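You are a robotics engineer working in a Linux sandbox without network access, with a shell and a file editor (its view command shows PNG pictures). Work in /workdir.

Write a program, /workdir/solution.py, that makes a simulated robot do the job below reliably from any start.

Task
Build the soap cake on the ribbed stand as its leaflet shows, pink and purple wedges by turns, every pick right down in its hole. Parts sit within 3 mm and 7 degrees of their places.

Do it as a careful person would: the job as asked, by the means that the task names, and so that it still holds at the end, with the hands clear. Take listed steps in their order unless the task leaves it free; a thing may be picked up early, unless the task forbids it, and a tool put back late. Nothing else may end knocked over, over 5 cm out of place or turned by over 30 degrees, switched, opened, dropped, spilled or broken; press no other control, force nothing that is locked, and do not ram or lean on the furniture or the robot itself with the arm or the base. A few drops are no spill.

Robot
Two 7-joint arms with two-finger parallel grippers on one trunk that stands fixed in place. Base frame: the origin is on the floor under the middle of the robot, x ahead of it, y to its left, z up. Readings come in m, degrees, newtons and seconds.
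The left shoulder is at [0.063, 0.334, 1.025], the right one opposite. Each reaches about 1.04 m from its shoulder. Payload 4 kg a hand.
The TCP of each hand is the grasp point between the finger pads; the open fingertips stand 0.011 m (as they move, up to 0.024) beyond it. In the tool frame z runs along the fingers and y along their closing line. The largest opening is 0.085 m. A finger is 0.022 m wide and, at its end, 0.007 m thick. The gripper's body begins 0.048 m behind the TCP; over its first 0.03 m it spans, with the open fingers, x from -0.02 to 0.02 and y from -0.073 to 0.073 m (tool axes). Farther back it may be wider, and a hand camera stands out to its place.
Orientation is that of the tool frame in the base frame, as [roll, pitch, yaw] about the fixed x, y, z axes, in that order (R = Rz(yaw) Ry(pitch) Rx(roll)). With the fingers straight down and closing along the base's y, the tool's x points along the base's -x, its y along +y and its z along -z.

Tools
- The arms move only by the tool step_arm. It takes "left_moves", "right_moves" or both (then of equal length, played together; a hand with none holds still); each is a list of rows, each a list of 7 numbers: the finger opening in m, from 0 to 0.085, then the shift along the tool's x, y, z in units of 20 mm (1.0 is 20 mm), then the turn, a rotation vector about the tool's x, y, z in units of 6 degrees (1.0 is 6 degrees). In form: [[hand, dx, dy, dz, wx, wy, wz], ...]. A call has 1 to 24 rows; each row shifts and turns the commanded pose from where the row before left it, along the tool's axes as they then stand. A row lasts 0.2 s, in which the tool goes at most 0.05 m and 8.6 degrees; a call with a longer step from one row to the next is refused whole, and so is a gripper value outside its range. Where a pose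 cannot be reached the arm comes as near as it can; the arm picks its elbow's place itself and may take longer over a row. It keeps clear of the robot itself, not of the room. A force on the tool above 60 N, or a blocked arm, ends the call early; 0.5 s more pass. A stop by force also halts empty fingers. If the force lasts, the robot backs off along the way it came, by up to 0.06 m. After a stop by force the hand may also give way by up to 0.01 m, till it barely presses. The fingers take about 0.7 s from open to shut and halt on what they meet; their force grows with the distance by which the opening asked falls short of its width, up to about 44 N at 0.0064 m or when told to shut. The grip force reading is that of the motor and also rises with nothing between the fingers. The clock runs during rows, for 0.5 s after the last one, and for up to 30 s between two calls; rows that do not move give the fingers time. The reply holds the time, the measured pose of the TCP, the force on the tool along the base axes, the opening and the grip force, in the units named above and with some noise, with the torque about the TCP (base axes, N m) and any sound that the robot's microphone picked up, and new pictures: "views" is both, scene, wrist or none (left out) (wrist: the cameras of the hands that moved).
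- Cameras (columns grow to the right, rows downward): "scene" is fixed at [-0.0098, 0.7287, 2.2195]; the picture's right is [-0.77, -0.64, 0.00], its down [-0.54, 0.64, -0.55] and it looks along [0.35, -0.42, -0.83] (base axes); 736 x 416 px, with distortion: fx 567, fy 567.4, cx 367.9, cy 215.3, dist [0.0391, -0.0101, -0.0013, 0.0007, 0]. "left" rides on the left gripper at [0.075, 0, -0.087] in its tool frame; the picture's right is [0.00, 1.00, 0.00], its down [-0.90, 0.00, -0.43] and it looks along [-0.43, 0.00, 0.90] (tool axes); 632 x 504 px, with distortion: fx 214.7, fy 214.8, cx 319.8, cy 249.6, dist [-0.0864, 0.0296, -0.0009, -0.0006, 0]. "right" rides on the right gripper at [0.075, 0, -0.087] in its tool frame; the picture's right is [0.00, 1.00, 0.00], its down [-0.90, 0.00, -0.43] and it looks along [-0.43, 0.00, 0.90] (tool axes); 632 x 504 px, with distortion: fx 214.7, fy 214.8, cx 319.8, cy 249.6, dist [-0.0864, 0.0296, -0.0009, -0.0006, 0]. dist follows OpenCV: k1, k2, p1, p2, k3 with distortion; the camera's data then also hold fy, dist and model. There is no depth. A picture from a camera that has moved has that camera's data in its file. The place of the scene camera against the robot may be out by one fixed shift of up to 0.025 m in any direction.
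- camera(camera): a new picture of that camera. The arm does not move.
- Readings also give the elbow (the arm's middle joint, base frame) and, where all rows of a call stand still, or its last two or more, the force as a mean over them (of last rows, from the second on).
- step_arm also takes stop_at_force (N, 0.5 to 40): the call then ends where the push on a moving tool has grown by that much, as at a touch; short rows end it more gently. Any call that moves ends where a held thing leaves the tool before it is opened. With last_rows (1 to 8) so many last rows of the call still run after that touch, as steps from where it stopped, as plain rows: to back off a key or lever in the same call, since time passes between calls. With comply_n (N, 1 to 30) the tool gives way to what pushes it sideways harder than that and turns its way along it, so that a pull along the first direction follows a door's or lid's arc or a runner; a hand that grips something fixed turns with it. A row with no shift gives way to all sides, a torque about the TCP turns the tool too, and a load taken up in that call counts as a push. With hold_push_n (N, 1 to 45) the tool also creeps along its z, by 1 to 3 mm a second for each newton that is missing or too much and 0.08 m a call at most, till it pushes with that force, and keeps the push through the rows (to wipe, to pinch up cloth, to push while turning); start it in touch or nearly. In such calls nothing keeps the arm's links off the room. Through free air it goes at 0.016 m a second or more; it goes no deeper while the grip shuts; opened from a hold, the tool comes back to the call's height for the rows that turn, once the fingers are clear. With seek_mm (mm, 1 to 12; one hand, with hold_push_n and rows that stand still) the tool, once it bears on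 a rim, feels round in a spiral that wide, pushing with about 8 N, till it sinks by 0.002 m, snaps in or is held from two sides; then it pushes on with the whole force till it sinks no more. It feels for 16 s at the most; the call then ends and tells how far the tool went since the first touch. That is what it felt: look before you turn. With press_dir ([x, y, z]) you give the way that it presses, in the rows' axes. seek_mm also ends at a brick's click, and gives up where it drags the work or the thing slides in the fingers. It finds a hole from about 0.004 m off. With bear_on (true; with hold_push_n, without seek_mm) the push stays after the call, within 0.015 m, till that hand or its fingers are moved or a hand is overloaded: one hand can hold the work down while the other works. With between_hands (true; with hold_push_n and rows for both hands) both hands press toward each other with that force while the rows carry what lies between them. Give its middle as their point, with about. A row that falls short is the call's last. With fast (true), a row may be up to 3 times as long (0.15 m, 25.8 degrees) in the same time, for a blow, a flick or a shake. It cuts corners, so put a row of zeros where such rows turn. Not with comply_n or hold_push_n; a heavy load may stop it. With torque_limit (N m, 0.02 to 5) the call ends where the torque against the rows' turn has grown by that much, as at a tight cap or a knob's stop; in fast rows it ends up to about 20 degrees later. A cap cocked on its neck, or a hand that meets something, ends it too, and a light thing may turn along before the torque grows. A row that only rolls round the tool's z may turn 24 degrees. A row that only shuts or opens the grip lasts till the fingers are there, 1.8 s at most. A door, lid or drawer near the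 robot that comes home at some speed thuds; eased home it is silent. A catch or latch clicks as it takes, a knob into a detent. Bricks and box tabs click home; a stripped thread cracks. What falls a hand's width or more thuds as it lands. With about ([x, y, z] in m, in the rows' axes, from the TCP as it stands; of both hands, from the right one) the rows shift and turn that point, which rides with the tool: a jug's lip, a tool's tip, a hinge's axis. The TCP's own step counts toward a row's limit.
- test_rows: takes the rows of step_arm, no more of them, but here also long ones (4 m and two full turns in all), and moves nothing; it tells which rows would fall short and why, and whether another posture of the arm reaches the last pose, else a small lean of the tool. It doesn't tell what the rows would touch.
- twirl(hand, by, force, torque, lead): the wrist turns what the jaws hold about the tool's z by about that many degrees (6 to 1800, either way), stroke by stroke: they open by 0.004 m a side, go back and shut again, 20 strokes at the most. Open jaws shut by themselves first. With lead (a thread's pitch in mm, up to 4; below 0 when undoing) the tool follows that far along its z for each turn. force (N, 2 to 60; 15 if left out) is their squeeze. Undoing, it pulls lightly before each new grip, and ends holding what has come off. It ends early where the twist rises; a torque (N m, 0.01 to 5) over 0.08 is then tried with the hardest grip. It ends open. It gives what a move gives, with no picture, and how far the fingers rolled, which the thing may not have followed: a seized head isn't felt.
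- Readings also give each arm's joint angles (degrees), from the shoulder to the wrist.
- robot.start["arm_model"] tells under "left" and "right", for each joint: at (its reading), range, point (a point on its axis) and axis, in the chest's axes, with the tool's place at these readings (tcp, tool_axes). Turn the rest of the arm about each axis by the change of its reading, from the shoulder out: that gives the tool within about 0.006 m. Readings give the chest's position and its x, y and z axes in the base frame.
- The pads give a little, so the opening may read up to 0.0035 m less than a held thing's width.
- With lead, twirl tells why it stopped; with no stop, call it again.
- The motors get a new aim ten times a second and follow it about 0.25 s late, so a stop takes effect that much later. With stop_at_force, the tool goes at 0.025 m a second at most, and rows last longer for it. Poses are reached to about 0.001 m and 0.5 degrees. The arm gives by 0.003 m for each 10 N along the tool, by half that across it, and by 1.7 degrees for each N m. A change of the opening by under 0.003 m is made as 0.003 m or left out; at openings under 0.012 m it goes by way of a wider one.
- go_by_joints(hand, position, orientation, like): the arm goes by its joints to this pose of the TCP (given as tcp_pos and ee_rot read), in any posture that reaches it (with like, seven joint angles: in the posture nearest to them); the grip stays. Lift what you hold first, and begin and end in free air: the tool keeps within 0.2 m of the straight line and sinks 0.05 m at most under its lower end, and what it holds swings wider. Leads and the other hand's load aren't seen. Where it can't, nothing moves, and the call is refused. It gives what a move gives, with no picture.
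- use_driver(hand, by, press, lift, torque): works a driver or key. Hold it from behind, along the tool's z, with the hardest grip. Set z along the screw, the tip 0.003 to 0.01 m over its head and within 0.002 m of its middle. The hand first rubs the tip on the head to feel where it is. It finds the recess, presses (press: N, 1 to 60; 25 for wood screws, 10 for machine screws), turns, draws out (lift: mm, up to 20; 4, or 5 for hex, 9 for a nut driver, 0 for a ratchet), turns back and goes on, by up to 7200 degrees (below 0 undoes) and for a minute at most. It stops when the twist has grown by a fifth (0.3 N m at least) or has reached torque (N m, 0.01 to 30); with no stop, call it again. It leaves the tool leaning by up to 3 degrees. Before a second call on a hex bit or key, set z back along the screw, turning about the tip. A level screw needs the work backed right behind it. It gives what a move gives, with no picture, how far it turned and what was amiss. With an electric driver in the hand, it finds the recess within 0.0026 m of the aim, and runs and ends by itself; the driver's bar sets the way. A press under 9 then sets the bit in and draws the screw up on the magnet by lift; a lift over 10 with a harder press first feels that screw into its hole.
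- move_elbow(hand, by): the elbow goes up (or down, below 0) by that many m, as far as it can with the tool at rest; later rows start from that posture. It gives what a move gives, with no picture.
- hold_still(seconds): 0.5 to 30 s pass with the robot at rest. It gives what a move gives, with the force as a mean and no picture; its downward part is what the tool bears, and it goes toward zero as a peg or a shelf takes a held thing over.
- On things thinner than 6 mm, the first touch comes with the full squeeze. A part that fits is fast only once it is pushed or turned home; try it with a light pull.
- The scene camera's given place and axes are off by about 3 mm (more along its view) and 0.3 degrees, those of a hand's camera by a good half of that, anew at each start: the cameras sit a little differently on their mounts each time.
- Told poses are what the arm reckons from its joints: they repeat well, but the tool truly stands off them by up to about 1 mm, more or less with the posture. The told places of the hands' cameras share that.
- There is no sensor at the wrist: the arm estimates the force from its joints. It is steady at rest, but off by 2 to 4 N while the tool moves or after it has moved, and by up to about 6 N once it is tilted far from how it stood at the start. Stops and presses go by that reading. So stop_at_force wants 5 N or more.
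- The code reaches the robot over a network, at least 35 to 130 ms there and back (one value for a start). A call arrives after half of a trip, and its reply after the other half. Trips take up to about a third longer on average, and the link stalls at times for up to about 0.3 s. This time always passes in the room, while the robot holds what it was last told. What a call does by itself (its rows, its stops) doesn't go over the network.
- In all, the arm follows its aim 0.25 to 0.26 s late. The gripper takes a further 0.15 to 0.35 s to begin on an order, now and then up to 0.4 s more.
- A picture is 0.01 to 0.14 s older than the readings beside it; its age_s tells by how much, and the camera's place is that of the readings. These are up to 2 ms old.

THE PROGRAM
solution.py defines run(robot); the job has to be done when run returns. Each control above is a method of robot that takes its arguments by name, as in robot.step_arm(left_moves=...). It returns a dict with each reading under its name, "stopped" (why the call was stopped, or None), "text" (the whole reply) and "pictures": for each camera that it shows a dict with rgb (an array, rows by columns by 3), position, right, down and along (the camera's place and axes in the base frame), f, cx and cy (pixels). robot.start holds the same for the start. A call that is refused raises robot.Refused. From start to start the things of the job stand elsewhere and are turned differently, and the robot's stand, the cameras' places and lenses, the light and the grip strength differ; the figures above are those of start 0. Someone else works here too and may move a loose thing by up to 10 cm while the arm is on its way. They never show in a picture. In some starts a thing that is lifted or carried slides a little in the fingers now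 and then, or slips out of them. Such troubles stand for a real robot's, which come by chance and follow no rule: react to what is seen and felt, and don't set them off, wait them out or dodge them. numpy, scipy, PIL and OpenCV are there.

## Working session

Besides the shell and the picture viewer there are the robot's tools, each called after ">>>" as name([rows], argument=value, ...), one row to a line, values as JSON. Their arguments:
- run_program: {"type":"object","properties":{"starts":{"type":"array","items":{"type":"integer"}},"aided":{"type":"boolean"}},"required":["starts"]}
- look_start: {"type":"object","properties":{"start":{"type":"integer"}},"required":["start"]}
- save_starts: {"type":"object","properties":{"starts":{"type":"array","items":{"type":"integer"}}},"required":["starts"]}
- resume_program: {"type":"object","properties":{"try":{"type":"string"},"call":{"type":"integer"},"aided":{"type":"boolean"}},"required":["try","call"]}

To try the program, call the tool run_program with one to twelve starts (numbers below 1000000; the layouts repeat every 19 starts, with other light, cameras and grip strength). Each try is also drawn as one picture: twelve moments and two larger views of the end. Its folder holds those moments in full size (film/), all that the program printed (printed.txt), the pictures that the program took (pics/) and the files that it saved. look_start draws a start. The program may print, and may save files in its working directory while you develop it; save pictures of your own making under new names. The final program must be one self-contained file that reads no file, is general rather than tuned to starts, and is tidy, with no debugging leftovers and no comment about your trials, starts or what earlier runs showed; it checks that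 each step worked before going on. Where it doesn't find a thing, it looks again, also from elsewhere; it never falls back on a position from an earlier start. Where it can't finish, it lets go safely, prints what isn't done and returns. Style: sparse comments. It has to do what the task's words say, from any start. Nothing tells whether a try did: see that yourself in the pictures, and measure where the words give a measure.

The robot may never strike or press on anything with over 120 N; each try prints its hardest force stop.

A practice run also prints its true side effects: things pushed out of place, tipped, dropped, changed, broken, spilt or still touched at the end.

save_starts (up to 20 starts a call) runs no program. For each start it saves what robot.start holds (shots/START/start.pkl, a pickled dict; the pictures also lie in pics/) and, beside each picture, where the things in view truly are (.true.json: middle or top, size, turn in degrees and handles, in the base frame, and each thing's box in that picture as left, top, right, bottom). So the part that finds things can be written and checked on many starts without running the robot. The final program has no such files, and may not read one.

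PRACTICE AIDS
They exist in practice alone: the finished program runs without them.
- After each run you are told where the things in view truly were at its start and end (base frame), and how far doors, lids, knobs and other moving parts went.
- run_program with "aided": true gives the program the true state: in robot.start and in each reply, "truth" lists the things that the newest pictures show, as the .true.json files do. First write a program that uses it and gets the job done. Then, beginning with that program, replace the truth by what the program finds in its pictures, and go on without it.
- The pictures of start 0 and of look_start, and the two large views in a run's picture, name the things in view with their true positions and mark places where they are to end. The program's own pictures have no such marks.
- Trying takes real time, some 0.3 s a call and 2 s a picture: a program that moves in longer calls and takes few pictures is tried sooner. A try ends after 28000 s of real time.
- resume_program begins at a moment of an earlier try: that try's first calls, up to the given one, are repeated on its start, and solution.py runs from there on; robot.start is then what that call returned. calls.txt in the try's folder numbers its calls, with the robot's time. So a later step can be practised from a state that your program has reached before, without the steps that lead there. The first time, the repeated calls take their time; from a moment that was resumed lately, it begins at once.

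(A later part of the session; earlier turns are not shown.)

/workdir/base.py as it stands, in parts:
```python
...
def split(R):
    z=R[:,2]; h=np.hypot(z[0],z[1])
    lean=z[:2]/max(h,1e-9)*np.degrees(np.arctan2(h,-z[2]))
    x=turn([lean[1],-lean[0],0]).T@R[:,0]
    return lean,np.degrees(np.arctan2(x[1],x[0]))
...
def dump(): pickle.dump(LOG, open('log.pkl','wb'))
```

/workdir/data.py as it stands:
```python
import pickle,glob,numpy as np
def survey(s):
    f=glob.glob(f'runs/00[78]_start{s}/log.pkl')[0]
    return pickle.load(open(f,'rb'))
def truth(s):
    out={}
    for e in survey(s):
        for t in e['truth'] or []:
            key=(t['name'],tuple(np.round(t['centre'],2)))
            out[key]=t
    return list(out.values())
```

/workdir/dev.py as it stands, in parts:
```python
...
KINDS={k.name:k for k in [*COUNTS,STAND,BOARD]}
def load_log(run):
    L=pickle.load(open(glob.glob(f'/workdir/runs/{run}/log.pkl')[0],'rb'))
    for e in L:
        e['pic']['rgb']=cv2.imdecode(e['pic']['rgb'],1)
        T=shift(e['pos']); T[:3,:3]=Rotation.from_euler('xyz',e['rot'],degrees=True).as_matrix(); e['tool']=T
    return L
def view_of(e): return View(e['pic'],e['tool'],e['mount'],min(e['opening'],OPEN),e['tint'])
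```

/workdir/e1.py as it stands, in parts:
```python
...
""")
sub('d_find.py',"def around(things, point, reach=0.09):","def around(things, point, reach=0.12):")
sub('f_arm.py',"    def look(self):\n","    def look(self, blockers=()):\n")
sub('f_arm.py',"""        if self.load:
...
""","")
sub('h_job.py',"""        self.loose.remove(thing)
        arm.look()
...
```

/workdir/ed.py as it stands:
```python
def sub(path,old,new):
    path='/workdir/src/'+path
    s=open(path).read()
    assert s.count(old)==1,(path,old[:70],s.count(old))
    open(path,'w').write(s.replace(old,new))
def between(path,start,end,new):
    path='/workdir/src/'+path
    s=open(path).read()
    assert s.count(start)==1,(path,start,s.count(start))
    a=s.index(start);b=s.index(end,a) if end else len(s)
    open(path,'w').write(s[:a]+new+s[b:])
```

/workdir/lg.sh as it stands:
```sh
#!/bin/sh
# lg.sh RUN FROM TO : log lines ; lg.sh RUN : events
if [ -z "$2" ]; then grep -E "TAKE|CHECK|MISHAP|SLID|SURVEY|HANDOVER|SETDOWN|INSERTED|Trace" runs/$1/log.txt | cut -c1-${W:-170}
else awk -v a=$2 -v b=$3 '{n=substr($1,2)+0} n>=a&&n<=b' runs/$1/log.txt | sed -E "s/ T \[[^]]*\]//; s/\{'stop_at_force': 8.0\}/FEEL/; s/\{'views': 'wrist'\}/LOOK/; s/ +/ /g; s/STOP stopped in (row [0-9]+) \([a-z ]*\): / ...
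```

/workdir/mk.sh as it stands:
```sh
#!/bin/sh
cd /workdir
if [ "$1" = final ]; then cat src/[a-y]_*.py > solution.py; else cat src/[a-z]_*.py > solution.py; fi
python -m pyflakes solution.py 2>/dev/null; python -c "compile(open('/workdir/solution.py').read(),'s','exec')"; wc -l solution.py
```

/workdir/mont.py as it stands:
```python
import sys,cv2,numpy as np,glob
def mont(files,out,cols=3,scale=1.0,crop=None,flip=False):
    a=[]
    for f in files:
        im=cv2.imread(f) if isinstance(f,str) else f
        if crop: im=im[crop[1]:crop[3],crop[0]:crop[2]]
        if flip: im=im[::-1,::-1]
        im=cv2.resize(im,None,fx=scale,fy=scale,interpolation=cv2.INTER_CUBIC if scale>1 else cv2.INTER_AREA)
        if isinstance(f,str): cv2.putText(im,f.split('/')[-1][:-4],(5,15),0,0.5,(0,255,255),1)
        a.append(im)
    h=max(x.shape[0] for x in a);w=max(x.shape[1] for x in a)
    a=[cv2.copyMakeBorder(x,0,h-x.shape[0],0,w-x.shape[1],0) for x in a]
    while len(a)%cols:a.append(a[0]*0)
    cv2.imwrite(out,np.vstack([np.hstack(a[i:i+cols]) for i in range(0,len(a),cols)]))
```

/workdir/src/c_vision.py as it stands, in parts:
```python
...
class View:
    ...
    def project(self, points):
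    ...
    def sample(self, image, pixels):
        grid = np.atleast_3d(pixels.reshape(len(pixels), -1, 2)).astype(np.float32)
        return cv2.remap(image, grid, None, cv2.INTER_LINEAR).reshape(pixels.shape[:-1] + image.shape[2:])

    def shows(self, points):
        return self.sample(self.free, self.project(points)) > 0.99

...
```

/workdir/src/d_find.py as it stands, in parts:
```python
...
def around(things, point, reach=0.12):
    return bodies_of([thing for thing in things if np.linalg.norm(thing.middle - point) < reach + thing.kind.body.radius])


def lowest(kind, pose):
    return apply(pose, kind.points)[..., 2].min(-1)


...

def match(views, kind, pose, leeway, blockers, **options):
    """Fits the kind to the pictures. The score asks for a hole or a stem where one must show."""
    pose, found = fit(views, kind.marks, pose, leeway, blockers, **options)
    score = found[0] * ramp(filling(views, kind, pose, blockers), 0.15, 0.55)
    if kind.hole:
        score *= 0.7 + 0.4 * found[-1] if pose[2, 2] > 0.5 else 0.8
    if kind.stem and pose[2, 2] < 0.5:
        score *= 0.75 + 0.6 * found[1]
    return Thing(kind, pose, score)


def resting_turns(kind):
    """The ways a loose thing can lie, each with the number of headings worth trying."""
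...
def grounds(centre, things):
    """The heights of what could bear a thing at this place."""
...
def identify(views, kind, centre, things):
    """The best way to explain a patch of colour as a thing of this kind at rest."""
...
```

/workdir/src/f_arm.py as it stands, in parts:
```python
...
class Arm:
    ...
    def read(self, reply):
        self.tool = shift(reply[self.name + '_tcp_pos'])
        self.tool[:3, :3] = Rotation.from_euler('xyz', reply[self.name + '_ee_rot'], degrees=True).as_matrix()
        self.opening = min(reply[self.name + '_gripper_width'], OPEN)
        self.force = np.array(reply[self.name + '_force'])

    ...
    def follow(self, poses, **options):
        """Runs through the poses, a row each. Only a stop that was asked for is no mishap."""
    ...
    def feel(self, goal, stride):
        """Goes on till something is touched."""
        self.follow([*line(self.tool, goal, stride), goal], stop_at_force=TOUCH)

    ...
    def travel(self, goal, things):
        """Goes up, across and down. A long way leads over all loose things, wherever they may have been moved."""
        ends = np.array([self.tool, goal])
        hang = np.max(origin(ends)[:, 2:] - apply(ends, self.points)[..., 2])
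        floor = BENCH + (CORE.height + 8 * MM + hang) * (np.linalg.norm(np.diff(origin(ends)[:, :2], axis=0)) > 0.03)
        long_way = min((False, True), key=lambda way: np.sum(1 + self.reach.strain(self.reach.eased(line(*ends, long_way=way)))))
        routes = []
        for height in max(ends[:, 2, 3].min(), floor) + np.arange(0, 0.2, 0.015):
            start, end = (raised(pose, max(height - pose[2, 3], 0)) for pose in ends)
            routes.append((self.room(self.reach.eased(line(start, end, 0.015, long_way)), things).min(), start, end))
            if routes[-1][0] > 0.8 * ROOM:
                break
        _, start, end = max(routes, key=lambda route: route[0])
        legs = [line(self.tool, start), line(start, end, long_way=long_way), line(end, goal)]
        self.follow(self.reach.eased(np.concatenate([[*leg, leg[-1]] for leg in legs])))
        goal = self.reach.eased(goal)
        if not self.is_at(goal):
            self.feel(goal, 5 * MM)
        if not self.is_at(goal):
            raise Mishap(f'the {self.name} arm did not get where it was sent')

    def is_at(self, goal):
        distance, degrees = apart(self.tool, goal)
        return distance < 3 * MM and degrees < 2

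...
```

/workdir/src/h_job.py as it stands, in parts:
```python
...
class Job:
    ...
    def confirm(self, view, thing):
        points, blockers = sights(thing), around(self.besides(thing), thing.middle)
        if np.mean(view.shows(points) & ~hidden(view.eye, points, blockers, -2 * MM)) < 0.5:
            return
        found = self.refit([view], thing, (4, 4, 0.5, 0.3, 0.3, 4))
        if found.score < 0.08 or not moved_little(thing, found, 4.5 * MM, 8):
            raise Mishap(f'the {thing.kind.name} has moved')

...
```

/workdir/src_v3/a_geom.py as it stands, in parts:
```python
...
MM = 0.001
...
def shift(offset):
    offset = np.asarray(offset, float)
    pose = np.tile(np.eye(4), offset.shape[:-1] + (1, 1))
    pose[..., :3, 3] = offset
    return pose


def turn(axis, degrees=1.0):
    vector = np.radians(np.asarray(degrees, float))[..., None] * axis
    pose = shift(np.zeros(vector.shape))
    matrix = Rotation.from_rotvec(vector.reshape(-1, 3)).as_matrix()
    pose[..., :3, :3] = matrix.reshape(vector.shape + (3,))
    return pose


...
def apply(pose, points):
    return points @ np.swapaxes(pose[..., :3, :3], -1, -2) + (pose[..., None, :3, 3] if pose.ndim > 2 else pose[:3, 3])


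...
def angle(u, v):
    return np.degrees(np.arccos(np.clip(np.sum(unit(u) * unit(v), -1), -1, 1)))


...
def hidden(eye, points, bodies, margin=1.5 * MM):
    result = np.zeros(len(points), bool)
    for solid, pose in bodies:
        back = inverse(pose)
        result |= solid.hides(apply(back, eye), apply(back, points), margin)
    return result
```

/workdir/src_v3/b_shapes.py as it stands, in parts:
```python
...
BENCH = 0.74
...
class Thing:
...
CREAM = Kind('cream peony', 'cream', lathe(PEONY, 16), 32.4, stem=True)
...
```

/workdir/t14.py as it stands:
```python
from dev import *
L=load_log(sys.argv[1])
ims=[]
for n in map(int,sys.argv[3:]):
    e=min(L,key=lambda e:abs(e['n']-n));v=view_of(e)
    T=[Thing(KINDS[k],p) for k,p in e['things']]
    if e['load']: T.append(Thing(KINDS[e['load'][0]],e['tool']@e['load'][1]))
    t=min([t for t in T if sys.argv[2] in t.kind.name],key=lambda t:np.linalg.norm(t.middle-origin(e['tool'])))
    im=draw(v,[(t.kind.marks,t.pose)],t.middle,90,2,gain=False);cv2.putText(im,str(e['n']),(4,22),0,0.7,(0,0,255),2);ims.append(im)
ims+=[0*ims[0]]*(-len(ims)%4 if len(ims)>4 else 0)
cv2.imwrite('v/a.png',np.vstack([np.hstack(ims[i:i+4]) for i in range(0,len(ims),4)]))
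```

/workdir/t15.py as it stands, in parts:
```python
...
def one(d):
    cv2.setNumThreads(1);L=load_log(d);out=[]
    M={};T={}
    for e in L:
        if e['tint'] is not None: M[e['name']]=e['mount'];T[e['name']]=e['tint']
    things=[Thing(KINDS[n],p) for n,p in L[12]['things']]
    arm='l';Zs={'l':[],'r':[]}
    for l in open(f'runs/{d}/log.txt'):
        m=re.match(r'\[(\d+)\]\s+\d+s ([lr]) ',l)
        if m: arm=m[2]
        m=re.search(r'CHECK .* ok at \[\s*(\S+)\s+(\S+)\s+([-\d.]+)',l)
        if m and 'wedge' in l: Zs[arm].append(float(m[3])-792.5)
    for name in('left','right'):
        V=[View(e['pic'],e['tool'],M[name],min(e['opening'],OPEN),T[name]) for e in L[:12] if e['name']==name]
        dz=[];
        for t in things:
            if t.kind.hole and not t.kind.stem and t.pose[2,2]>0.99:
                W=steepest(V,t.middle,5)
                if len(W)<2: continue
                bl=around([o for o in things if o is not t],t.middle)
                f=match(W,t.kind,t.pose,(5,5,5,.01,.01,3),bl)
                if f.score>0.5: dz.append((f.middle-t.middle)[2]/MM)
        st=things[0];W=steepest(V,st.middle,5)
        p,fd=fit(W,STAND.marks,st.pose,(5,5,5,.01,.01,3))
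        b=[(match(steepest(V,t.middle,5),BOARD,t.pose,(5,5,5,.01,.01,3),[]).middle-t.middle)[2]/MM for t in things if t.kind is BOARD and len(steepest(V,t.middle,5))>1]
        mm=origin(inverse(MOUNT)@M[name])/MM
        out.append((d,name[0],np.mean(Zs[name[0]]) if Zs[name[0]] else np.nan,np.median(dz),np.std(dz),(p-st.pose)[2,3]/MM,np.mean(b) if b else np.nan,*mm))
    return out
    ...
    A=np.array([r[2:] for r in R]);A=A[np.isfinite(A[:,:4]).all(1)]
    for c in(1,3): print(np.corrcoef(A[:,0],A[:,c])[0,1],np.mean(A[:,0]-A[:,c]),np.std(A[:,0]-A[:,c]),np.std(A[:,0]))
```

```bash
cd /workdir && export OMP_NUM_THREADS=1 OPENBLAS_NUM_THREADS=1 && cat > t16.py <<'E'
from dev import *
from multiprocessing import Pool
import re
VAR=[(0.25,0),(0.25,-0.7),(0.6,-0.7),(1.5,-0.7)]
def one(d):
    cv2.setNumThreads(1);L=load_log(d);out=[]
    for l in open(f'runs/{d}/log.txt'):
        m=re.match(r'\[(\d+)\] TAKE (\w+ \w+ ?\w*) (left|right) at \[\s*(\S+)\s+(\S+)\s+([-\d.]+)',l)
        if not m or m[2] not in KINDS or not KINDS[m[2]].stem or m[2].startswith('flu'): continue
        k=KINDS[m[2]];E=[e for e in L if e['n']>int(m[1])][:2];c=np.array([float(x) for x in m.groups()[3:]])*MM
        C=[t for e in E for t in e['truth'] or [] if k.name.split()[0] in t['name'] and 'soap' in t['name'] and np.linalg.norm(c-t['centre'])<0.012]
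        if not C or E[1]['tag']!='take': continue
        T=[Thing(KINDS[n],p) for n,p in E[1]['things']];t=min([x for x in T if x.kind is k],key=lambda x:np.linalg.norm(x.middle-c));O=[x for x in T if x is not t]
        V=[view_of(e) for e in E];bl=around(O,t.middle);G=grounds(t.middle,O)
        if G!=[BENCH]: continue
        res=[]
        for lee,off in VAR:
            S=[]
            for rest,count in resting_turns(k)[1:3]:
                tries=[]
                for heading in np.arange(count)*360/count:
                    pose=shift((BENCH-lowest(k,rest)+off*MM)*Z)@turn(Z,heading)@rest
                    pose=shift((t.middle-apply(pose,k.body.centre))*(1,1,0))@pose
                    tries.append(match(V,k,pose,(8,8,.1,.1,.1,12),bl,reaches=(10,7,4,3)))
                sway=0.1 if count==1 else 0.5
                S.append(max(match(V,k,x.pose,(5,5,lee,sway,sway,10),bl).score for x in sorted(tries,key=lambda x:-x.score)[:2]))
            res.append(S)
        out.append((d,m[1],k.name,C[0]['tilt'],np.array(res)))
    return out
if __name__=='__main__':
    D=[d[5:] for r in sys.argv[1:] for d in sorted(glob.glob(f'runs/{r}*'))]
    with Pool(2) as p: R=sum(p.map(one,D,1),[])
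    pickle.dump(R,open('v/t16.pkl','wb'))
    for cls,sel in(('upright',lambda t:t<5),('lean',lambda t:25<t<50)):
        Q=[r for r in R if sel(r[3])];A=np.array([r[4][:,0]-r[4][:,1] for r in Q])*(1 if cls=='upright' else -1)
        print(cls,len(Q));print(np.percentile(A,[0,3,10,25,50],axis=0).round(2))
        for r,a in zip(Q,A):
            if a.min()<0.06: print(r[:4],r[4].round(2).tolist())
E
time python t16.py 012 013 014
```

```text
upright 88
[[-0.19 -0.12 -0.09 -0.04]
 [-0.05  0.01  0.01  0.  ]
 [ 0.04  0.08  0.06  0.01]
 [ 0.08  0.13  0.11  0.04]
 [ 0.13  0.15  0.15  0.08]]
('012_start13', '289', 'cream peony', 0) [[0.67, 0.64], [0.7, 0.59], [0.7, 0.63], [0.7, 0.67]]
('012_start17', '289', 'cream peony', 0) [[0.7, 0.61], [0.72, 0.58], [0.72, 0.58], [0.72, 0.66]]
('012_start2', '473', 'red peony', 0) [[0.74, 0.7], [0.78, 0.66], [0.78, 0.69], [0.78, 0.73]]
('012_start3', '563', 'red peony', 0) [[0.82, 0.67], [0.82, 0.64], [0.84, 0.68], [0.81, 0.76]]
('012_start5', '323', 'cream peony', 0) [[0.68, 0.57], [0.69, 0.52], [0.69, 0.56], [0.69, 0.66]]
('013_start11', '321', 'cream peony', 0) [[0.7, 0.56], [0.7, 0.56], [0.71, 0.56], [0.71, 0.68]]
('013_start6', '296', 'cream peony', 0) [[0.71, 0.58], [0.73, 0.51], [0.73, 0.59], [0.73, 0.72]]
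('013_start6', '365', 'cream peony', 0) [[0.8, 0.73], [0.83, 0.67], [0.82, 0.69], [0.81, 0.78]]
('013_start6', '426', 'red peony', 0) [[0.47, 0.45], [0.46, 0.43], [0.46, 0.44], [0.47, 0.47]]
('013_start7', '290', 'cream peony', 0) [[0.68, 0.65], [0.7, 0.56], [0.71, 0.61], [0.71, 0.69]]
('013_start7', '510', 'red peony', 0) [[0.81, 0.65], [0.8, 0.62], [0.8, 0.63], [0.8, 0.75]]
('013_start9', '418', 'cream peony', 0) [[0.66, 0.61], [0.67, 0.57], [0.67, 0.58], [0.66, 0.64]]
('013_start9', '573', 'red peony', 0) [[0.83, 0.74], [0.85, 0.69], [0.85, 0.72], [0.85, 0.81]]
('014_start27', '275', 'cream peony', 0) [[0.64, 0.64], [0.67, 0.62], [0.68, 0.63], [0.68, 0.64]]
('014_start27', '310', 'cream peony', 0) [[0.71, 0.67], [0.72, 0.64], [0.72, 0.64], [0.73, 0.65]]
('014_start27', '343', 'cream peony', 0) [[0.69, 0.63], [0.71, 0.58], [0.71, 0.62], [0.7, 0.66]]
('014_start27', '444', 'red peony', 0) [[0.7, 0.67], [0.7, 0.66], [0.7, 0.66], [0.69, 0.68]]
('014_start29', '442', 'cream peony', 0) [[0.59, 0.73], [0.67, 0.71], [0.69, 0.73], [0.74, 0.74]]
('014_start29', '476', 'cream peony', 0) [[0.71, 0.72], [0.75, 0.68], [0.74, 0.72], [0.75, 0.73]]
('014_start29', '539', 'cream peony', 0) [[0.55, 0.66], [0.61, 0.62], [0.64, 0.65], [0.67, 0.66]]
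('014_start29', '543', 'cream peony', 0) [[0.49, 0.68], [0.53, 0.65], [0.59, 0.67], [0.63, 0.67]]
('014_start29', '733', 'red peony', 0) [[0.74, 0.64], [0.72, 0.6], [0.72, 0.62], [0.76, 0.74]]
('014_start29', '772', 'red peony', 0) [[0.79, 0.68], [0.78, 0.65], [0.79, 0.65], [0.79, 0.73]]
('014_start29', '802', 'red peony', 0) [[0.76, 0.7], [0.74, 0.64], [0.72, 0.69], [0.75, 0.72]]
('014_start31', '302', 'cream peony', 0) [[0.7, 0.6], [0.74, 0.55], [0.74, 0.6], [0.75, 0.7]]
('014_start33', '468', 'red peony', 0) [[0.79, 0.66], [0.78, 0.6], [0.78, 0.63], [0.78, 0.76]]
('014_start34', '378', 'cream peony', 0) [[0.75, 0.7], [0.77, 0.63], [0.79, 0.68], [0.79, 0.79]]
('014_start34', '511', 'red peony', 0) [[0.67, 0.56], [0.64, 0.52], [0.66, 0.57], [0.69, 0.66]]
('014_start35', '285', 'cream peony', 0) [[0.64, 0.52], [0.64, 0.5], [0.64, 0.52], [0.64, 0.61]]
('014_start37', '413', 'red peony', 0) [[0.71, 0.63], [0.71, 0.56], [0.7, 0.62], [0.73, 0.69]]
('014_start38', '391', 'cream peony', 0) [[0.77, 0.66], [0.8, 0.63], [0.8, 0.66], [0.79, 0.76]]
('014_start4', '385', 'cream peony', 0) [[0.75, 0.68], [0.77, 0.65], [0.77, 0.67], [0.76, 0.74]]
('014_start4', '453', 'cream peony', 0) [[0.73, 0.68], [0.76, 0.63], [0.76, 0.66], [0.76, 0.71]]
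('014_start4', '520', 'red peony', 0) [[0.8, 0.8], [0.8, 0.76], [0.81, 0.78], [0.8, 0.8]]
lean 34
[[ 0.06 -0.05 -0.02 -0.04]
 [ 0.07 -0.02 -0.02 -0.01]
 [ 0.1   0.01  0.01  0.01]
 [ 0.14  0.08  0.06  0.04]
 [ 0.21  0.14  0.11  0.07]]
('012_start13', '362', 'cream peony', 41) [[0.39, 0.64], [0.48, 0.61], [0.53, 0.62], [0.6, 0.63]]
('012_start13', '455', 'red peony', 40) [[0.36, 0.52], [0.42, 0.51], [0.47, 0.52], [0.48, 0.55]]
('012_start13', '492', 'red peony', 40) [[0.58, 0.69], [0.62, 0.62], [0.63, 0.68], [0.66, 0.72]]
('012_start17', '325', 'cream peony', 41) [[0.49, 0.57], [0.55, 0.5], [0.56, 0.55], [0.58, 0.57]]
('012_start17', '362', 'cream peony', 40) [[0.48, 0.63], [0.48, 0.63], [0.49, 0.63], [0.59, 0.63]]
('012_start2', '575', 'red peony', 41) [[0.36, 0.7], [0.4, 0.76], [0.43, 0.78], [0.75, 0.78]]
('012_start3', '680', 'red peony', 41) [[0.59, 0.82], [0.64, 0.76], [0.69, 0.81], [0.78, 0.82]]
('013_start7', '395', 'cream peony', 41) [[0.46, 0.58], [0.49, 0.56], [0.5, 0.56], [0.54, 0.58]]
('013_start7', '479', 'cream peony', 41) [[0.41, 0.68], [0.41, 0.7], [0.42, 0.7], [0.65, 0.7]]
('013_start7', '544', 'red peony', 42) [[0.39, 0.71], [0.46, 0.72], [0.6, 0.72], [0.67, 0.71]]
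('013_start7', '614', 'red peony', 40) [[0.63, 0.69], [0.66, 0.65], [0.68, 0.67], [0.69, 0.71]]
('014_start31', '366', 'cream peony', 41) [[0.44, 0.57], [0.47, 0.55], [0.49, 0.54], [0.48, 0.55]]
('014_start35', '380', 'cream peony', 41) [[0.35, 0.65], [0.43, 0.62], [0.53, 0.64], [0.63, 0.65]]
('014_start35', '412', 'red peony', 40) [[0.47, 0.59], [0.51, 0.53], [0.6, 0.58], [0.63, 0.59]]
('014_start37', '453', 'red peony', 41) [[0.39, 0.66], [0.47, 0.6], [0.59, 0.64], [0.61, 0.65]]
('014_start38', '547', 'red peony', 40) [[0.46, 0.56], [0.44, 0.53], [0.47, 0.54], [0.54, 0.55]]
('014_start38', '612', 'red peony', 42) [[0.57, 0.69], [0.65, 0.63], [0.69, 0.68], [0.71, 0.71]]
('014_start4', '486', 'cream peony', 40) [[0.51, 0.58], [0.52, 0.59], [0.52, 0.58], [0.53, 0.58]]
real	0m59.713s
user	1m51.919s
sys	0m4.324s
```

```bash
cd /workdir && export OMP_NUM_THREADS=1 OPENBLAS_NUM_THREADS=1 && cat > t17.py <<'E'
from dev import *
from multiprocessing import Pool
import re
def rings(views,kind,pose,blockers,rmax,drop,top):
    r=np.linspace(0.1,rmax,8)*kind.width/2;a=np.radians(np.arange(0,360,10))
    def dome(r,a): return np.stack(np.broadcast_arrays(r*np.cos(a),r*np.sin(a),kind.height*(top-drop*(2*r/kind.width)**2)),-1).reshape(-1,3)
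    r=r[:,None];h=0.6*MM;e=np.zeros(2)
    for v in views:
        P=apply(pose,dome(r,a));ok=v.shows(P)&~hidden(v.eye,P,blockers)
        S=[v.sample(v.detail,v.project(apply(pose,dome(r+dr,a+da/r)))) for dr,da in((h,0),(-h,0),(0,h),(0,-h))]
        px=[v.project(apply(pose,dome(r+dr,a+da/r))) for dr,da in((h,0),(-h,0),(0,h),(0,-h))]
        e+=[np.sum(ok*abs(S[0]-S[1])/np.maximum(np.linalg.norm(px[0]-px[1],axis=1),.5)),np.sum(ok*abs(S[2]-S[3])/np.maximum(np.linalg.norm(px[2]-px[3],axis=1),.5))]
    return e[0]/max(e.sum(),1e-6)
VAR=[(0.8,0.3,0.9),(0.6,0.3,0.9),(0.8,0.3,0.8),(0.6,0.3,0.8),(0.6,0,0.8),(0.45,0,0.85)]
def one(d):
    cv2.setNumThreads(1);L=load_log(d);out=[]
    for l in open(f'runs/{d}/log.txt'):
        m=re.match(r'\[(\d+)\] TAKE (\w+ \w+ ?\w*) (left|right) at \[\s*(\S+)\s+(\S+)\s+([-\d.]+)',l)
        if not m or m[2] not in KINDS or not KINDS[m[2]].stem or m[2].startswith('flu'): continue
        k=KINDS[m[2]];E=[e for e in L if e['n']>int(m[1])][:2];c=np.array([float(x) for x in m.groups()[3:]])*MM
        C=[t for e in E for t in e['truth'] or [] if k.name.split()[0] in t['name'] and 'soap' in t['name'] and np.linalg.norm(c-t['centre'])<0.012]
        if not C or E[1]['tag']!='take': continue
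        T=[Thing(KINDS[n],p) for n,p in E[1]['things']];t=min([x for x in T if x.kind is k],key=lambda x:np.linalg.norm(x.middle-c));O=[x for x in T if x is not t]
        V=[view_of(e) for e in E];bl=around(O,t.middle);G=grounds(t.middle,O)
        if G!=[BENCH]: continue
        S=[]
        for rest,count in resting_turns(k)[1:3]:
            tries=[]
            for heading in np.arange(count)*360/count:
                pose=shift((BENCH-lowest(k,rest))*Z)@turn(Z,heading)@rest
                pose=shift((t.middle-apply(pose,k.body.centre))*(1,1,0))@pose
                tries.append(match(V,k,pose,(8,8,.1,.1,.1,12),bl,reaches=(10,7,4,3)))
            sway=0.1 if count==1 else 0.5
            b=max([match(V,k,x.pose,(5,5,.25,sway,sway,10),bl) for x in sorted(tries,key=lambda x:-x.score)[:2]],key=lambda x:x.score)
            S.append([b.score]+[rings(V,k,b.pose,bl,*v) for v in VAR])
        out.append((d,m[1],k.name,C[0]['tilt'],np.array(S).T))
    return out
if __name__=='__main__':
    D=[d[5:] for r in sys.argv[1:] for d in sorted(glob.glob(f'runs/{r}*'))]
    with Pool(2) as p: R=sum(p.map(one,D,1),[])
    pickle.dump(R,open('v/t17.pkl','wb'))
    for cls,sel,i in(('upright',lambda t:t<5,0),('lean',lambda t:25<t<50,1)):
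        Q=[r for r in R if sel(r[3])];A=np.array([r[4][:,i]-r[4][:,1-i] for r in Q])
        print(cls,len(Q));print(np.percentile(A,[0,3,10,25,50],axis=0).round(2));print('true',np.percentile([r[4][:,i] for r in Q],[0,50,100],axis=0).round(2).tolist())
        for r,a in zip(Q,A):
            if a[0]<0.0 or a[2]<0: print(r[:4],a.round(2).tolist())
E
time python t17.py 012 013 014
```

```text
upright 88
[[-0.19  0.04  0.04 -0.   -0.02 -0.    0.02]
 [-0.05  0.06  0.06  0.03  0.03  0.04  0.05]
 [ 0.04  0.08  0.08  0.06  0.07  0.08  0.07]
 [ 0.08  0.1   0.11  0.08  0.09  0.09  0.1 ]
 [ 0.13  0.13  0.14  0.12  0.13  0.13  0.12]]
true [[0.47, 0.62, 0.6, 0.6, 0.59, 0.59, 0.57], [0.75, 0.65, 0.64, 0.66, 0.64, 0.64, 0.62], [0.87, 0.7, 0.69, 0.71, 0.7, 0.7, 0.68]]
('014_start27', '275', 'cream peony', 0) [-0.0, 0.13, 0.17, 0.12, 0.14, 0.14, 0.15]
('014_start29', '442', 'cream peony', 0) [-0.14, 0.16, 0.16, 0.14, 0.15, 0.14, 0.14]
('014_start29', '476', 'cream peony', 0) [-0.01, 0.11, 0.12, 0.16, 0.18, 0.18, 0.13]
('014_start29', '539', 'cream peony', 0) [-0.11, 0.15, 0.17, 0.17, 0.17, 0.17, 0.16]
('014_start29', '543', 'cream peony', 0) [-0.19, 0.17, 0.18, 0.2, 0.19, 0.19, 0.2]
('014_start4', '520', 'red peony', 0) [-0.0, 0.11, 0.11, 0.08, 0.09, 0.09, 0.11]
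lean 34
[[ 0.06 -0.06 -0.08 -0.05 -0.05 -0.06 -0.09]
 [ 0.07 -0.02 -0.   -0.04 -0.05 -0.01 -0.04]
 [ 0.1   0.03  0.04  0.01  0.03  0.02  0.04]
 [ 0.14  0.05  0.06  0.05  0.05  0.06  0.06]
 [ 0.21  0.08  0.08  0.07  0.08  0.08  0.08]]
true [[0.52, 0.52, 0.51, 0.52, 0.52, 0.51, 0.51], [0.68, 0.61, 0.6, 0.61, 0.6, 0.6, 0.59], [0.83, 0.68, 0.66, 0.67, 0.67, 0.67, 0.65]]
('012_start13', '393', 'cream peony', 40) [0.22, -0.02, -0.0, -0.01, -0.01, -0.01, -0.04]
('012_start2', '544', 'red peony', 39) [0.51, -0.06, -0.08, -0.04, -0.05, -0.06, -0.09]
real	0m32.228s
user	1m0.037s
sys	0m3.126s
```

```bash
cd /workdir && export OMP_NUM_THREADS=1 OPENBLAS_NUM_THREADS=1 && (python t3.py > v/t3_before.txt 2>&1; tail -8 v/t3_before.txt | cut -c1-220) && python - <<'E'
from ed import *
sub('d_find.py','''def match(views, kind, pose, leeway, blockers, **options):
    """Fits the kind to the pictures. The score asks for a hole or a stem where one must show."""
''','''def concentric(views, kind, pose, blockers):
    """How far the pattern on top runs round the axis, as petals do: one half where it has no direction."""
    spokes = turn(Z, np.arange(0, 360, 10)) @ shift(np.linspace(0.05, 0.3, 8)[:, None, None] * kind.width * X + 0.8 * kind.height * Z)
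    crosses = apply(pose @ spokes.reshape(-1, 4, 4), 0.6 * MM * np.array([X, -X, Y, -Y]))
    slopes = np.full(2, 0.1)
    for view in views:
        pixels = view.project(crosses)
        light = view.sample(view.detail, pixels)
        slope = abs(light[:, ::2] - light[:, 1::2]) / np.maximum(np.linalg.norm(pixels[:, ::2] - pixels[:, 1::2], axis=-1), 0.5)
        slopes += slope[view.shows(crosses[:, 0]) & ~hidden(view.eye, crosses[:, 0], blockers)].sum(0)
    return slopes[0] / slopes.sum()


def match(views, kind, pose, leeway, blockers, **options):
    """Fits the kind to the pictures. The score asks for a hole, a stem or petals where they must show."""
''')
sub('d_find.py','''        score *= 0.75 + 0.6 * found[1]
''','''        score *= 0.75 + 0.6 * found[1]
    elif kind.stem and not kind.hole:
        score *= 1 + 2.5 * (concentric(views, kind, pose, blockers) - 0.58)
''')
sub('f_arm.py','''        if not self.is_at(goal):
            self.feel(goal, 5 * MM)
''','''        if not self.is_at(goal):
            self.follow([self.tool])  # the arm may still be on its way
            self.feel(goal, 5 * MM)
''')
sub('h_job.py','''        if np.mean(view.shows(points) & ~hidden(view.eye, points, blockers, -2 * MM)) < 0.5:
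''','''        covered = hidden(view.eye, points, blockers, -2 * MM) | hidden(view.eye, (view.eye + points) / 2, blockers, 4 * MM)
        if np.mean(view.shows(points) & ~covered) < 0.5:
''')
E
./mk.sh; python t3.py > v/t3_after.txt 2>&1; tail -8 v/t3_after.txt | cut -c1-220; cat t3.py
```

```text
17 z770 |ivo 74 |pin 95 94 87 83 |pur 80 78 73 70 |gre 81/32 |yel 65 |red 85/41 84 78 78 |cre 83 82 76/41 72/41 |B [0.68, 0.85] 18s
18 z770 |ivo 79 |pin 85 82 81 80 |pur 64 63 61 55 |gre 90 |yel 58/32 |red 90/41 87 83 82 |cre 83 82 80 76 |B [0.81, 0.79] 20s
pink 0 76 [ 0.27  0.32  0.32  0.03  0.05 -0.02  0.32] [0.5  0.61 0.26 0.37 0.58 0.68 0.26]
purple 0 76 [ 0.44  0.47  0.3   0.04  0.04 -0.03  0.3 ] [0.58 0.63 0.21 0.39 0.74 0.77 0.21]
cream 0 62 [ 0.2   0.35 -0.03  0.    0.2   0.35 -0.03] [0.57 0.73 0.07 0.   0.57 0.73 0.07]
cream 1 14 [-0.09  0.47 -0.26  0.   -0.44  0.33 -0.63] [0.82 0.95 0.43 0.   0.63 0.85 0.5 ]
red 0 61 [0.43 0.66 0.02 0.   0.44 0.64 0.02] [0.68 0.77 0.09 0.   0.7  0.77 0.09]
red 1 15 [ 0.14  0.04 -0.17  0.    0.1  -0.14 -0.13] [0.46 0.92 0.49 0.   0.79 0.58 0.59]
1601 solution.py
17 z770 |ivo 74 |pin 95 94 87 83 |pur 80 78 73 70 |gre 81/32 |yel 67 |red 88 87/41 80 80 |cre 89 85 70/41 65/41 |B [0.68, 0.85] 18s
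18 z770 |ivo 79 |pin 85 82 81 80 |pur 64 63 61 55 |gre 90 |yel 51/32 |red 90 85 83/41 81 |cre 87 86 79 76 |B [0.81, 0.79] 19s
pink 0 76 [ 0.27  0.32  0.32  0.03  0.05 -0.02  0.32] [0.5  0.61 0.26 0.37 0.58 0.68 0.26]
purple 0 76 [ 0.44  0.47  0.3   0.04  0.04 -0.03  0.3 ] [0.58 0.63 0.21 0.39 0.74 0.77 0.21]
cream 0 62 [ 0.19  0.35 -0.03  0.    0.2   0.35 -0.03] [0.57 0.73 0.07 0.   0.57 0.73 0.07]
cream 1 14 [-0.04  0.44 -0.26  0.   -0.4   0.3  -0.59] [0.81 0.91 0.43 0.   0.63 0.84 0.48]
red 0 61 [0.43 0.66 0.02 0.   0.44 0.64 0.02] [0.69 0.77 0.09 0.   0.7  0.77 0.09]
red 1 15 [ 0.15  0.02 -0.17  0.    0.11 -0.15 -0.13] [0.47 0.9  0.48 0.   0.79 0.53 0.6 ]
from dev import *
from multiprocessing import Pool
def one(s):
    cv2.setNumThreads(1)
    t=time.time();V=views_of(s);S=Survey(V);st=S.stand();known=[st];T=truth(s);txt=f'{s} z{st.pose[2,3]*1000:.0f}'
    err=[];B=S.boards();known+=B
    for k,n in COUNTS.items():
        F=S.find(k,n,known);known+=F;txt+=f' |{k.colour[:3]}'
        for f in F:
            tl=angle(f.pose[:3,2],Z);txt+=f' {f.score*100:.0f}'+(f'/{tl:.0f}' if tl>2 else '')
            C=[t_ for t_ in T if t_['name'].split()[0]==k.name.split()[0] ]
            if C:
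                c=apply(f.pose,np.array([0,0,0.003]) if k.stem else k.body.centre)
                b=min(C,key=lambda t_:np.linalg.norm(c-t_['centre']));e=(c-b['centre'])/MM
                dy=0 if k.spins else wrap(bearing(f.pose[:3,0])-b['yaw'])
                if np.linalg.norm(e)>3.5 or abs(tl-b['tilt'])>6 or abs(dy)>3: txt+=f'(!{e.round(0)} t{b["tilt"]} dy{dy:.0f})'
                else: err.append((k.colour,b['tilt'],*e,dy,*(f.pose[:3,:3].T@e)))
        if len(F)<n: txt+=' MISSING'
    txt+=f' |B {[round(float(b.score),2) for b in B]} {time.time()-t:.0f}s'
    return txt,[(k.kind.name,k.pose,k.score) for k in known],err
if __name__=='__main__':
    ss=[int(a) for a in sys.argv[1:]] or range(19)
    with Pool(2) as p: R=p.map(one,ss,1)
    for r in R: print(r[0])
    if len(sys.argv)==1: pickle.dump([r[1] for r in R],open('v/found.pkl','wb'))
    E=[e for r in R for e in r[2]]
    for c in('pink','purple','cream','red'):
        for lean in (0,1):
            a=np.array([e[2:] for e in E if e[0]==c and (e[1]>5)==lean])
            if len(a): print(c,lean,len(a),a.mean(0).round(2),a.std(0).round(2))
```

```bash
cd /workdir && grep -E '!|MISS' v/t3_before.txt | cut -c1-220; echo ---; head -19 v/t3_after.txt | sed -E 's/\|ivo.*\|gre/|gre/' | cut -c1-200
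```

```text
---
0 z770 |gre 94 |yel 70 |red 95 89 83/41 81/41 |cre 83 77 77 76 |B [0.83, 0.76] 16s
1 z770 |gre 89 |yel 66 |red 92 91 86 80/41 |cre 87/160 84 65 62 |B [0.77, 0.61] 14s
2 z770 |gre 69 |yel 68 |red 90 77 71 65/41 |cre 99/180 68 66 66 |B [0.64, 0.67] 21s
3 z770 |gre 91 |yel 59 |red 93 89 88 86/41 |cre 79 79 78 72/41 |B [0.76, 0.74] 16s
4 z770 |gre 80 |yel 63 |red 93 86 85 84 |cre 82 81 75 66/41 |B [0.74, 0.61] 17s
5 z770 |gre 79 |yel 65 |red 98 89 89 84 |cre 88 85 82 80 |B [0.76, 0.71] 15s
6 z770 |gre 54 |yel 56 |red 89 69 67 64 |cre 88 86 83 72 |B [0.81, 0.67] 18s
7 z770 |gre 92 |yel 80 |red 94 93 87/41 85/41 |cre 93 81 77/41 72/41 |B [0.66, 0.64] 14s
8 z770 |gre 88 |yel 71 |red 101 89 83 82 |cre 90 81 78 75 |B [0.79, 0.64] 14s
9 z770 |gre 68/32 |yel 45 |red 89 86 85/41 82 |cre 76 76 73 70 |B [0.75, 0.79] 20s
10 z770 |gre 91 |yel 54 |red 92 91 88 83 |cre 86 81 80 76 |B [0.75, 0.8] 15s
11 z770 |gre 99 |yel 63 |red 96 94 90 90 |cre 91 86 85 68/41 |B [0.8, 0.77] 12s
12 z770 |gre 91 |yel 77 |red 96 90 88 86 |cre 85 84 82 73/41 |B [0.77, 0.73] 17s
13 z770 |gre 79/32 |yel 63 |red 90 90 83/41 80/41 |cre 98 79/41 79 59/41 |B [0.81, 0.65] 17s
14 z770 |gre 66 |yel 68 |red 88 85 81 75 |cre 83 78 68 60/41 |B [0.71, 0.67] 23s
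15 z770 |gre 96 |yel 68 |red 95 91 85 69/41 |cre 86 85 82 81 |B [0.77, 0.65] 16s
16 z770 |gre 94 |yel 63/31 |red 84 79/41 74 68/41 |cre 85 84 84 76/41 |B [0.74, 0.79] 22s
17 z770 |gre 81/32 |yel 67 |red 88 87/41 80 80 |cre 89 85 70/41 65/41 |B [0.68, 0.85] 18s
18 z770 |gre 90 |yel 51/32 |red 90 85 83/41 81 |cre 87 86 79 76 |B [0.81, 0.79] 19s
```

```bash
cd /workdir && export OMP_NUM_THREADS=1 OPENBLAS_NUM_THREADS=1 && cat > slips.py <<'E'
import re,glob,sys
for d in sorted(sum([glob.glob(f'runs/{r}*') for r in sys.argv[1:]],[])):
    L=open(d+'/log.txt').read().split('\n')
    for i,l in enumerate(L):
        m=re.match(r'\[(\d+)\] MISHAP the (.*) slipped',l)
        if not m: continue
        j=max(k for k in range(i) if 'TAKE' in L[k]);calls=[x for x in L[j:i] if re.match(r'\[\d+\]\s+\d+s ',x)]
        close=max(k for k,x in enumerate(calls) if 'views' in x and float(re.search(r' w ([\d.]+)',x)[1])>0 and k<len(calls)-1) if 0 else None
        t=[x for x in L[i:] if 'TAKE '+m[2] in x][:1]
        print(d[5:],m[1],m[2],'| from',re.search(r'at (\[.*?\])',L[j])[1],'| arm',re.search(r'at (\[.*?\])',calls[-1])[1],'| next',re.sub(r'.*at (\[.*?\]).*(tilt \S+).*hand.*',r'\1 \2',t[0]) if t else '')
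E
python slips.py 01[1-4] | tr -s ' '; cat > t18.py <<'E'
from dev import *
L=load_log('014_start29')
for n in (539,543,579):
    E=[e for e in L if e['n']>n][:2];T=[Thing(KINDS[k],p) for k,p in E[1]['things']]
    c=np.array([.747,.066,.83]) if n>570 else np.array([.756,.313,.755])
    t=min([x for x in T if x.kind is CREAM],key=lambda x:np.linalg.norm(x.middle-c));O=[x for x in T if x is not t];V=[view_of(e) for e in E]
    f=match(V,CREAM,t.pose,(3,3,1,3,3,8),around(O,t.middle));o=identify(V,CREAM,f.middle,O)
    print(n,f.score,angle(f.pose[:3,2],Z),o.score,angle(o.pose[:3,2],Z),o.middle)
E
python t18.py
```

```text
011_start2 102 pink wedge | from [593.98 223.66 762.4 ] | arm [602.3 210.1 850.5] | next [594.57 208.53 762.33] tilt 0.0/0
012_start3 581 red peony | from [ 518.09 -420.96 755. ] | arm [ 551.6 -258.6 871.2] | next [ 549.82 -286.14 752.34] tilt 40.8/39
013_start4 157 pink wedge | from [588.14 15.68 763.91] | arm [594.1 -5.1 904.2] | next [577.59 1.89 762.05] tilt 0.0/0
014_start38 329 purple wedge | from [558.22 359.38 762.63] | arm [569.4 310.3 869.4] | next [565.27 370.97 762.37] tilt 0.0/0
014_start38 661 tall round soap | from [535.78 68.32 777.42] | arm [537.3 71.4 933.1] | next [539.74 58.63 777.42] tilt 0.0
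014_start4 251 purple wedge | from [ 599.04 -316.54 762.12] | arm [ 603. -302.3 873.3] | next [ 595.56 -327.1 762.02] tilt 0.0/0
014_start4 744 big yellow peony | from [ 757.15 -423.47 762.99] | arm [ 750.2 -341.8 882.7] | next [ 712.56 -435.5 760.47] tilt 31.3
539 0.4991441217743399 40.49700125373488 0.6920191550816408 0.0014510053294442221 [0.7553 0.3128 0.7609]
543 0.5322774746517767 40.285706537597875 0.6354971819422365 159.94703903562396 [0.755  0.3129 0.7509]
579 0.5542026244290204 1.759219002901398 0.7011801387916617 40.80392010408795 [0.7468 0.069  0.8317]
```

```bash
cd /workdir && export OMP_NUM_THREADS=1 OPENBLAS_NUM_THREADS=1 && sed -e "s/if m and 'wedge' in l: Zs\[arm\].append(float(m\[3\])-792.5)/if m and ('cream' in l or 'red' in l): Zs[arm].append(float(m[3])-818)/" -e "s/for c in(1,3)/A=A[np.isfinite(A[:,4])];A[:,2]=(A[:,3]+A[:,4])\/2\n    for c in(1,3,4,2)/" t15.py > t19.py && python t19.py 012 013 014 | awk 'NF==4 || $3<-1.3'
```

```text
0.2847809389432912 1.0448678620784815 0.5857645643482797 0.5533219689654614
0.600785764391083 0.8202606729559284 0.6146298934772069 0.5533219689654614
0.6157203660049249 1.3018512872539236 0.6151694164841525 0.5533219689654614
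0.6327625308428084 1.061055980104926 0.577489689063989 0.5533219689654614
```

```bash
cd /workdir && export OMP_NUM_THREADS=1 OPENBLAS_NUM_THREADS=1 && python - <<'E'
from ed import *
sub('d_find.py',"score *= 0.75 + 0.6 * found[1]","score *= 0.6 + 0.75 * found[1]")
E
./mk.sh; python t18.py; python t3.py 1 2 | head -2; cat > t20.py <<'E'
from dev import *
from multiprocessing import Pool
import re
def one(d):
    cv2.setNumThreads(1);L=load_log(d);out=[]
    for l in open(f'runs/{d}/log.txt'):
        m=re.match(r'\[(\d+)\] TAKE (\w+ \w+ ?\w*) (left|right) at \[\s*(\S+)\s+(\S+)\s+([-\d.]+)',l)
        if not m or m[2] not in KINDS or not KINDS[m[2]].stem: continue
        k=KINDS[m[2]];E=[e for e in L if e['n']>int(m[1])][:2];c=np.array([float(x) for x in m.groups()[3:]])*MM
        C=[t for e in E for t in e['truth'] or [] if k.name.split()[0] in t['name'] and 'soap' in t['name'] and np.linalg.norm(c-t['centre'])<0.012]
        if not C or E[1]['tag']!='take': continue
        T=[Thing(KINDS[n],p) for n,p in E[1]['things']];t=min([x for x in T if x.kind is k],key=lambda x:np.linalg.norm(x.middle-c));O=[x for x in T if x is not t]
        V=[view_of(e) for e in E];o=identify(V,k,t.middle,O)
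        out.append((d,m[1],k.name,C[0]['tilt'],o and round(angle(o.pose[:3,2],Z)),o and round(o.score,2)))
    return out
if __name__=='__main__':
    D=[d[5:] for r in sys.argv[1:] for d in sorted(glob.glob(f'runs/{r}*'))]
    with Pool(2) as p: R=sum(p.map(one,D,1),[])
    print(len(R),np.percentile([r[5] or 0 for r in R],[0,3,10,50]))
    for r in R:
        if r[4] is None or abs(r[3]-r[4])>8 or r[5]<0.45 or r[3]>50: print(r)
E
python t20.py 012 013 014
```

```text
1601 solution.py
539 0.4991441217743399 40.49700125373488 0.6920191550816408 0.0014510053294442221 [0.7553 0.3128 0.7609]
543 0.5322774746517767 40.285706537597875 0.591963345035291 0.001759597451457728 [0.7564 0.3128 0.7609]
579 0.5542026244290204 1.759219002901398 0.7011801387916617 40.80392010408795 [0.7468 0.069  0.8317]
1 z770 |ivo 80 |pin 86 84 81 78 |pur 86 79 75 68 |gre 89 |yel 66 |red 92 90 86 80/41 |cre 85/160 84 65 62 |B [0.77, 0.61] 13s
2 z770 |ivo 66 |pin 68 66 64 61 |pur 90 85 61 60 |gre 69 |yel 68 |red 90 77 71 65/41 |cre 97/180 68 66 66 |B [0.64, 0.67] 20s
175 [0.     0.0792 0.634  0.82  ]
('012_start1', '271', 'cream peony', 180, 180, np.float64(1.13))
('012_start1', '275', 'cream peony', 180, 180, np.float64(1.14))
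('012_start1', '339', 'cream peony', 180, 180, np.float64(0.9))
('012_start1', '343', 'cream peony', 180, 180, np.float64(1.12))
('012_start1', '381', 'cream peony', 180, None, None)
('012_start1', '452', 'cream peony', 180, None, None)
('012_start1', '494', 'cream peony', 180, 180, np.float64(0.69))
('012_start1', '498', 'cream peony', 180, 180, np.float64(1.13))
('012_start1', '535', 'cream peony', 180, 180, np.float64(0.79))
('012_start1', '572', 'cream peony', 180, 180, np.float64(1.06))
('012_start2', '398', 'cream peony', 180, 180, np.float64(1.02))
('012_start3', '497', 'cream peony', 90, 0, np.float64(0.36))
('012_start3', '530', 'cream peony', 90, 90, np.float64(0.43))
('012_start3', '563', 'red peony', 0, None, None)
('013_start1', '287', 'cream peony', 180, 180, np.float64(1.12))
('013_start1', '291', 'cream peony', 180, 180, np.float64(1.08))
('013_start6', '553', 'red peony', 0, None, None)
('013_start9', '573', 'red peony', 0, None, None)
('014_start27', '444', 'red peony', 0, None, None)
```

```bash
cd /workdir && export OMP_NUM_THREADS=1 OPENBLAS_NUM_THREADS=1 && W=150 ./lg.sh 012_start3 490 545 | grep -E "TAKE|MISHAP|refit cream|found cream" ; python t14.py 012_start3 cream 499 501 532 534
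```

```text
[497] refit cream peony 2 0.66 moved [-0.14 0.49 0.39] at [688.33 74.12 818.51] err [0.33 0.12 0.51] tilt 0.1/0
[497] TAKE cream peony left at [514.79 458.86 755.91] err [-0.21 -0.14 -1.09] tilt 90.0/90 hand tilt 45
[501] refit cream peony 2 0.35 moved [ 0.24 -0.2 0.55] at [515.15 458.61 756.41] err [ 0.15 -0.39 -0.59] tilt 89.5/90
[501] MISHAP the cream peony is not where it was
[530] refit cream peony 5 0.62 moved [-0.11 0.01 0.59] at [690.01 -41.15 818.59] err [ 0.01 -0.15 0.59] tilt 0.1/0
[530] refit cream peony 5 0.59 moved [ 0.5 0.38 -1.23] at [634.89 14.69 816.77] err [ 0.89 -0.31 -1.23] tilt 0.3/0
[530] refit cream peony 5 0.60 moved [0.02 0.54 0.05] at [688.48 74.02 818.05] err [0.48 0.02 0.05] tilt 0.1/0
[530] found cream peony 1.00 at [688.47 73.49 818. ] err [ 0.47 -0.51 0. ] tilt 0.0/0
[530] found cream peony 1.00 at [634.37 14.33 818. ] err [ 0.37 -0.67 0. ] tilt 0.0/0
[530] found cream peony 1.00 at [690.13 -41.17 818. ] err [ 0.13 -0.17 -0. ] tilt 0.0/0
[530] found cream peony 0.83 at [514.96 458.82 755.91] err [-0.04 -0.18 -1.09] tilt 90.0/90
[530] TAKE cream peony left at [514.96 458.82 755.91] err [-0.04 -0.18 -1.09] tilt 90.0/90 hand tilt 45
[536] refit cream peony 2 0.39 moved [-0.05 -0.54 0.32] at [515.05 458.23 756.16] err [ 0.05 -0.77 -0.84] tilt 89.4/90
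[538] refit cream peony 1 0.43 moved [ 0.42 -0.24 0.31] at [515.5 457.98 756.15] err [ 0.5 -1.02 -0.85] tilt 89.5/90
[540] refit cream peony 1 0.40 moved [ 0.45 -0.46 -0.26] at [515.51 457.76 755.58] err [ 0.51 -1.24 -1.42] tilt 89.4/90
[540] refit cream peony 4 0.41 moved [ 0.03 -0.13 0.26] at [515.11 458.09 756.15] err [ 0.11 -0.91 -0.85] tilt 89.8/90
```

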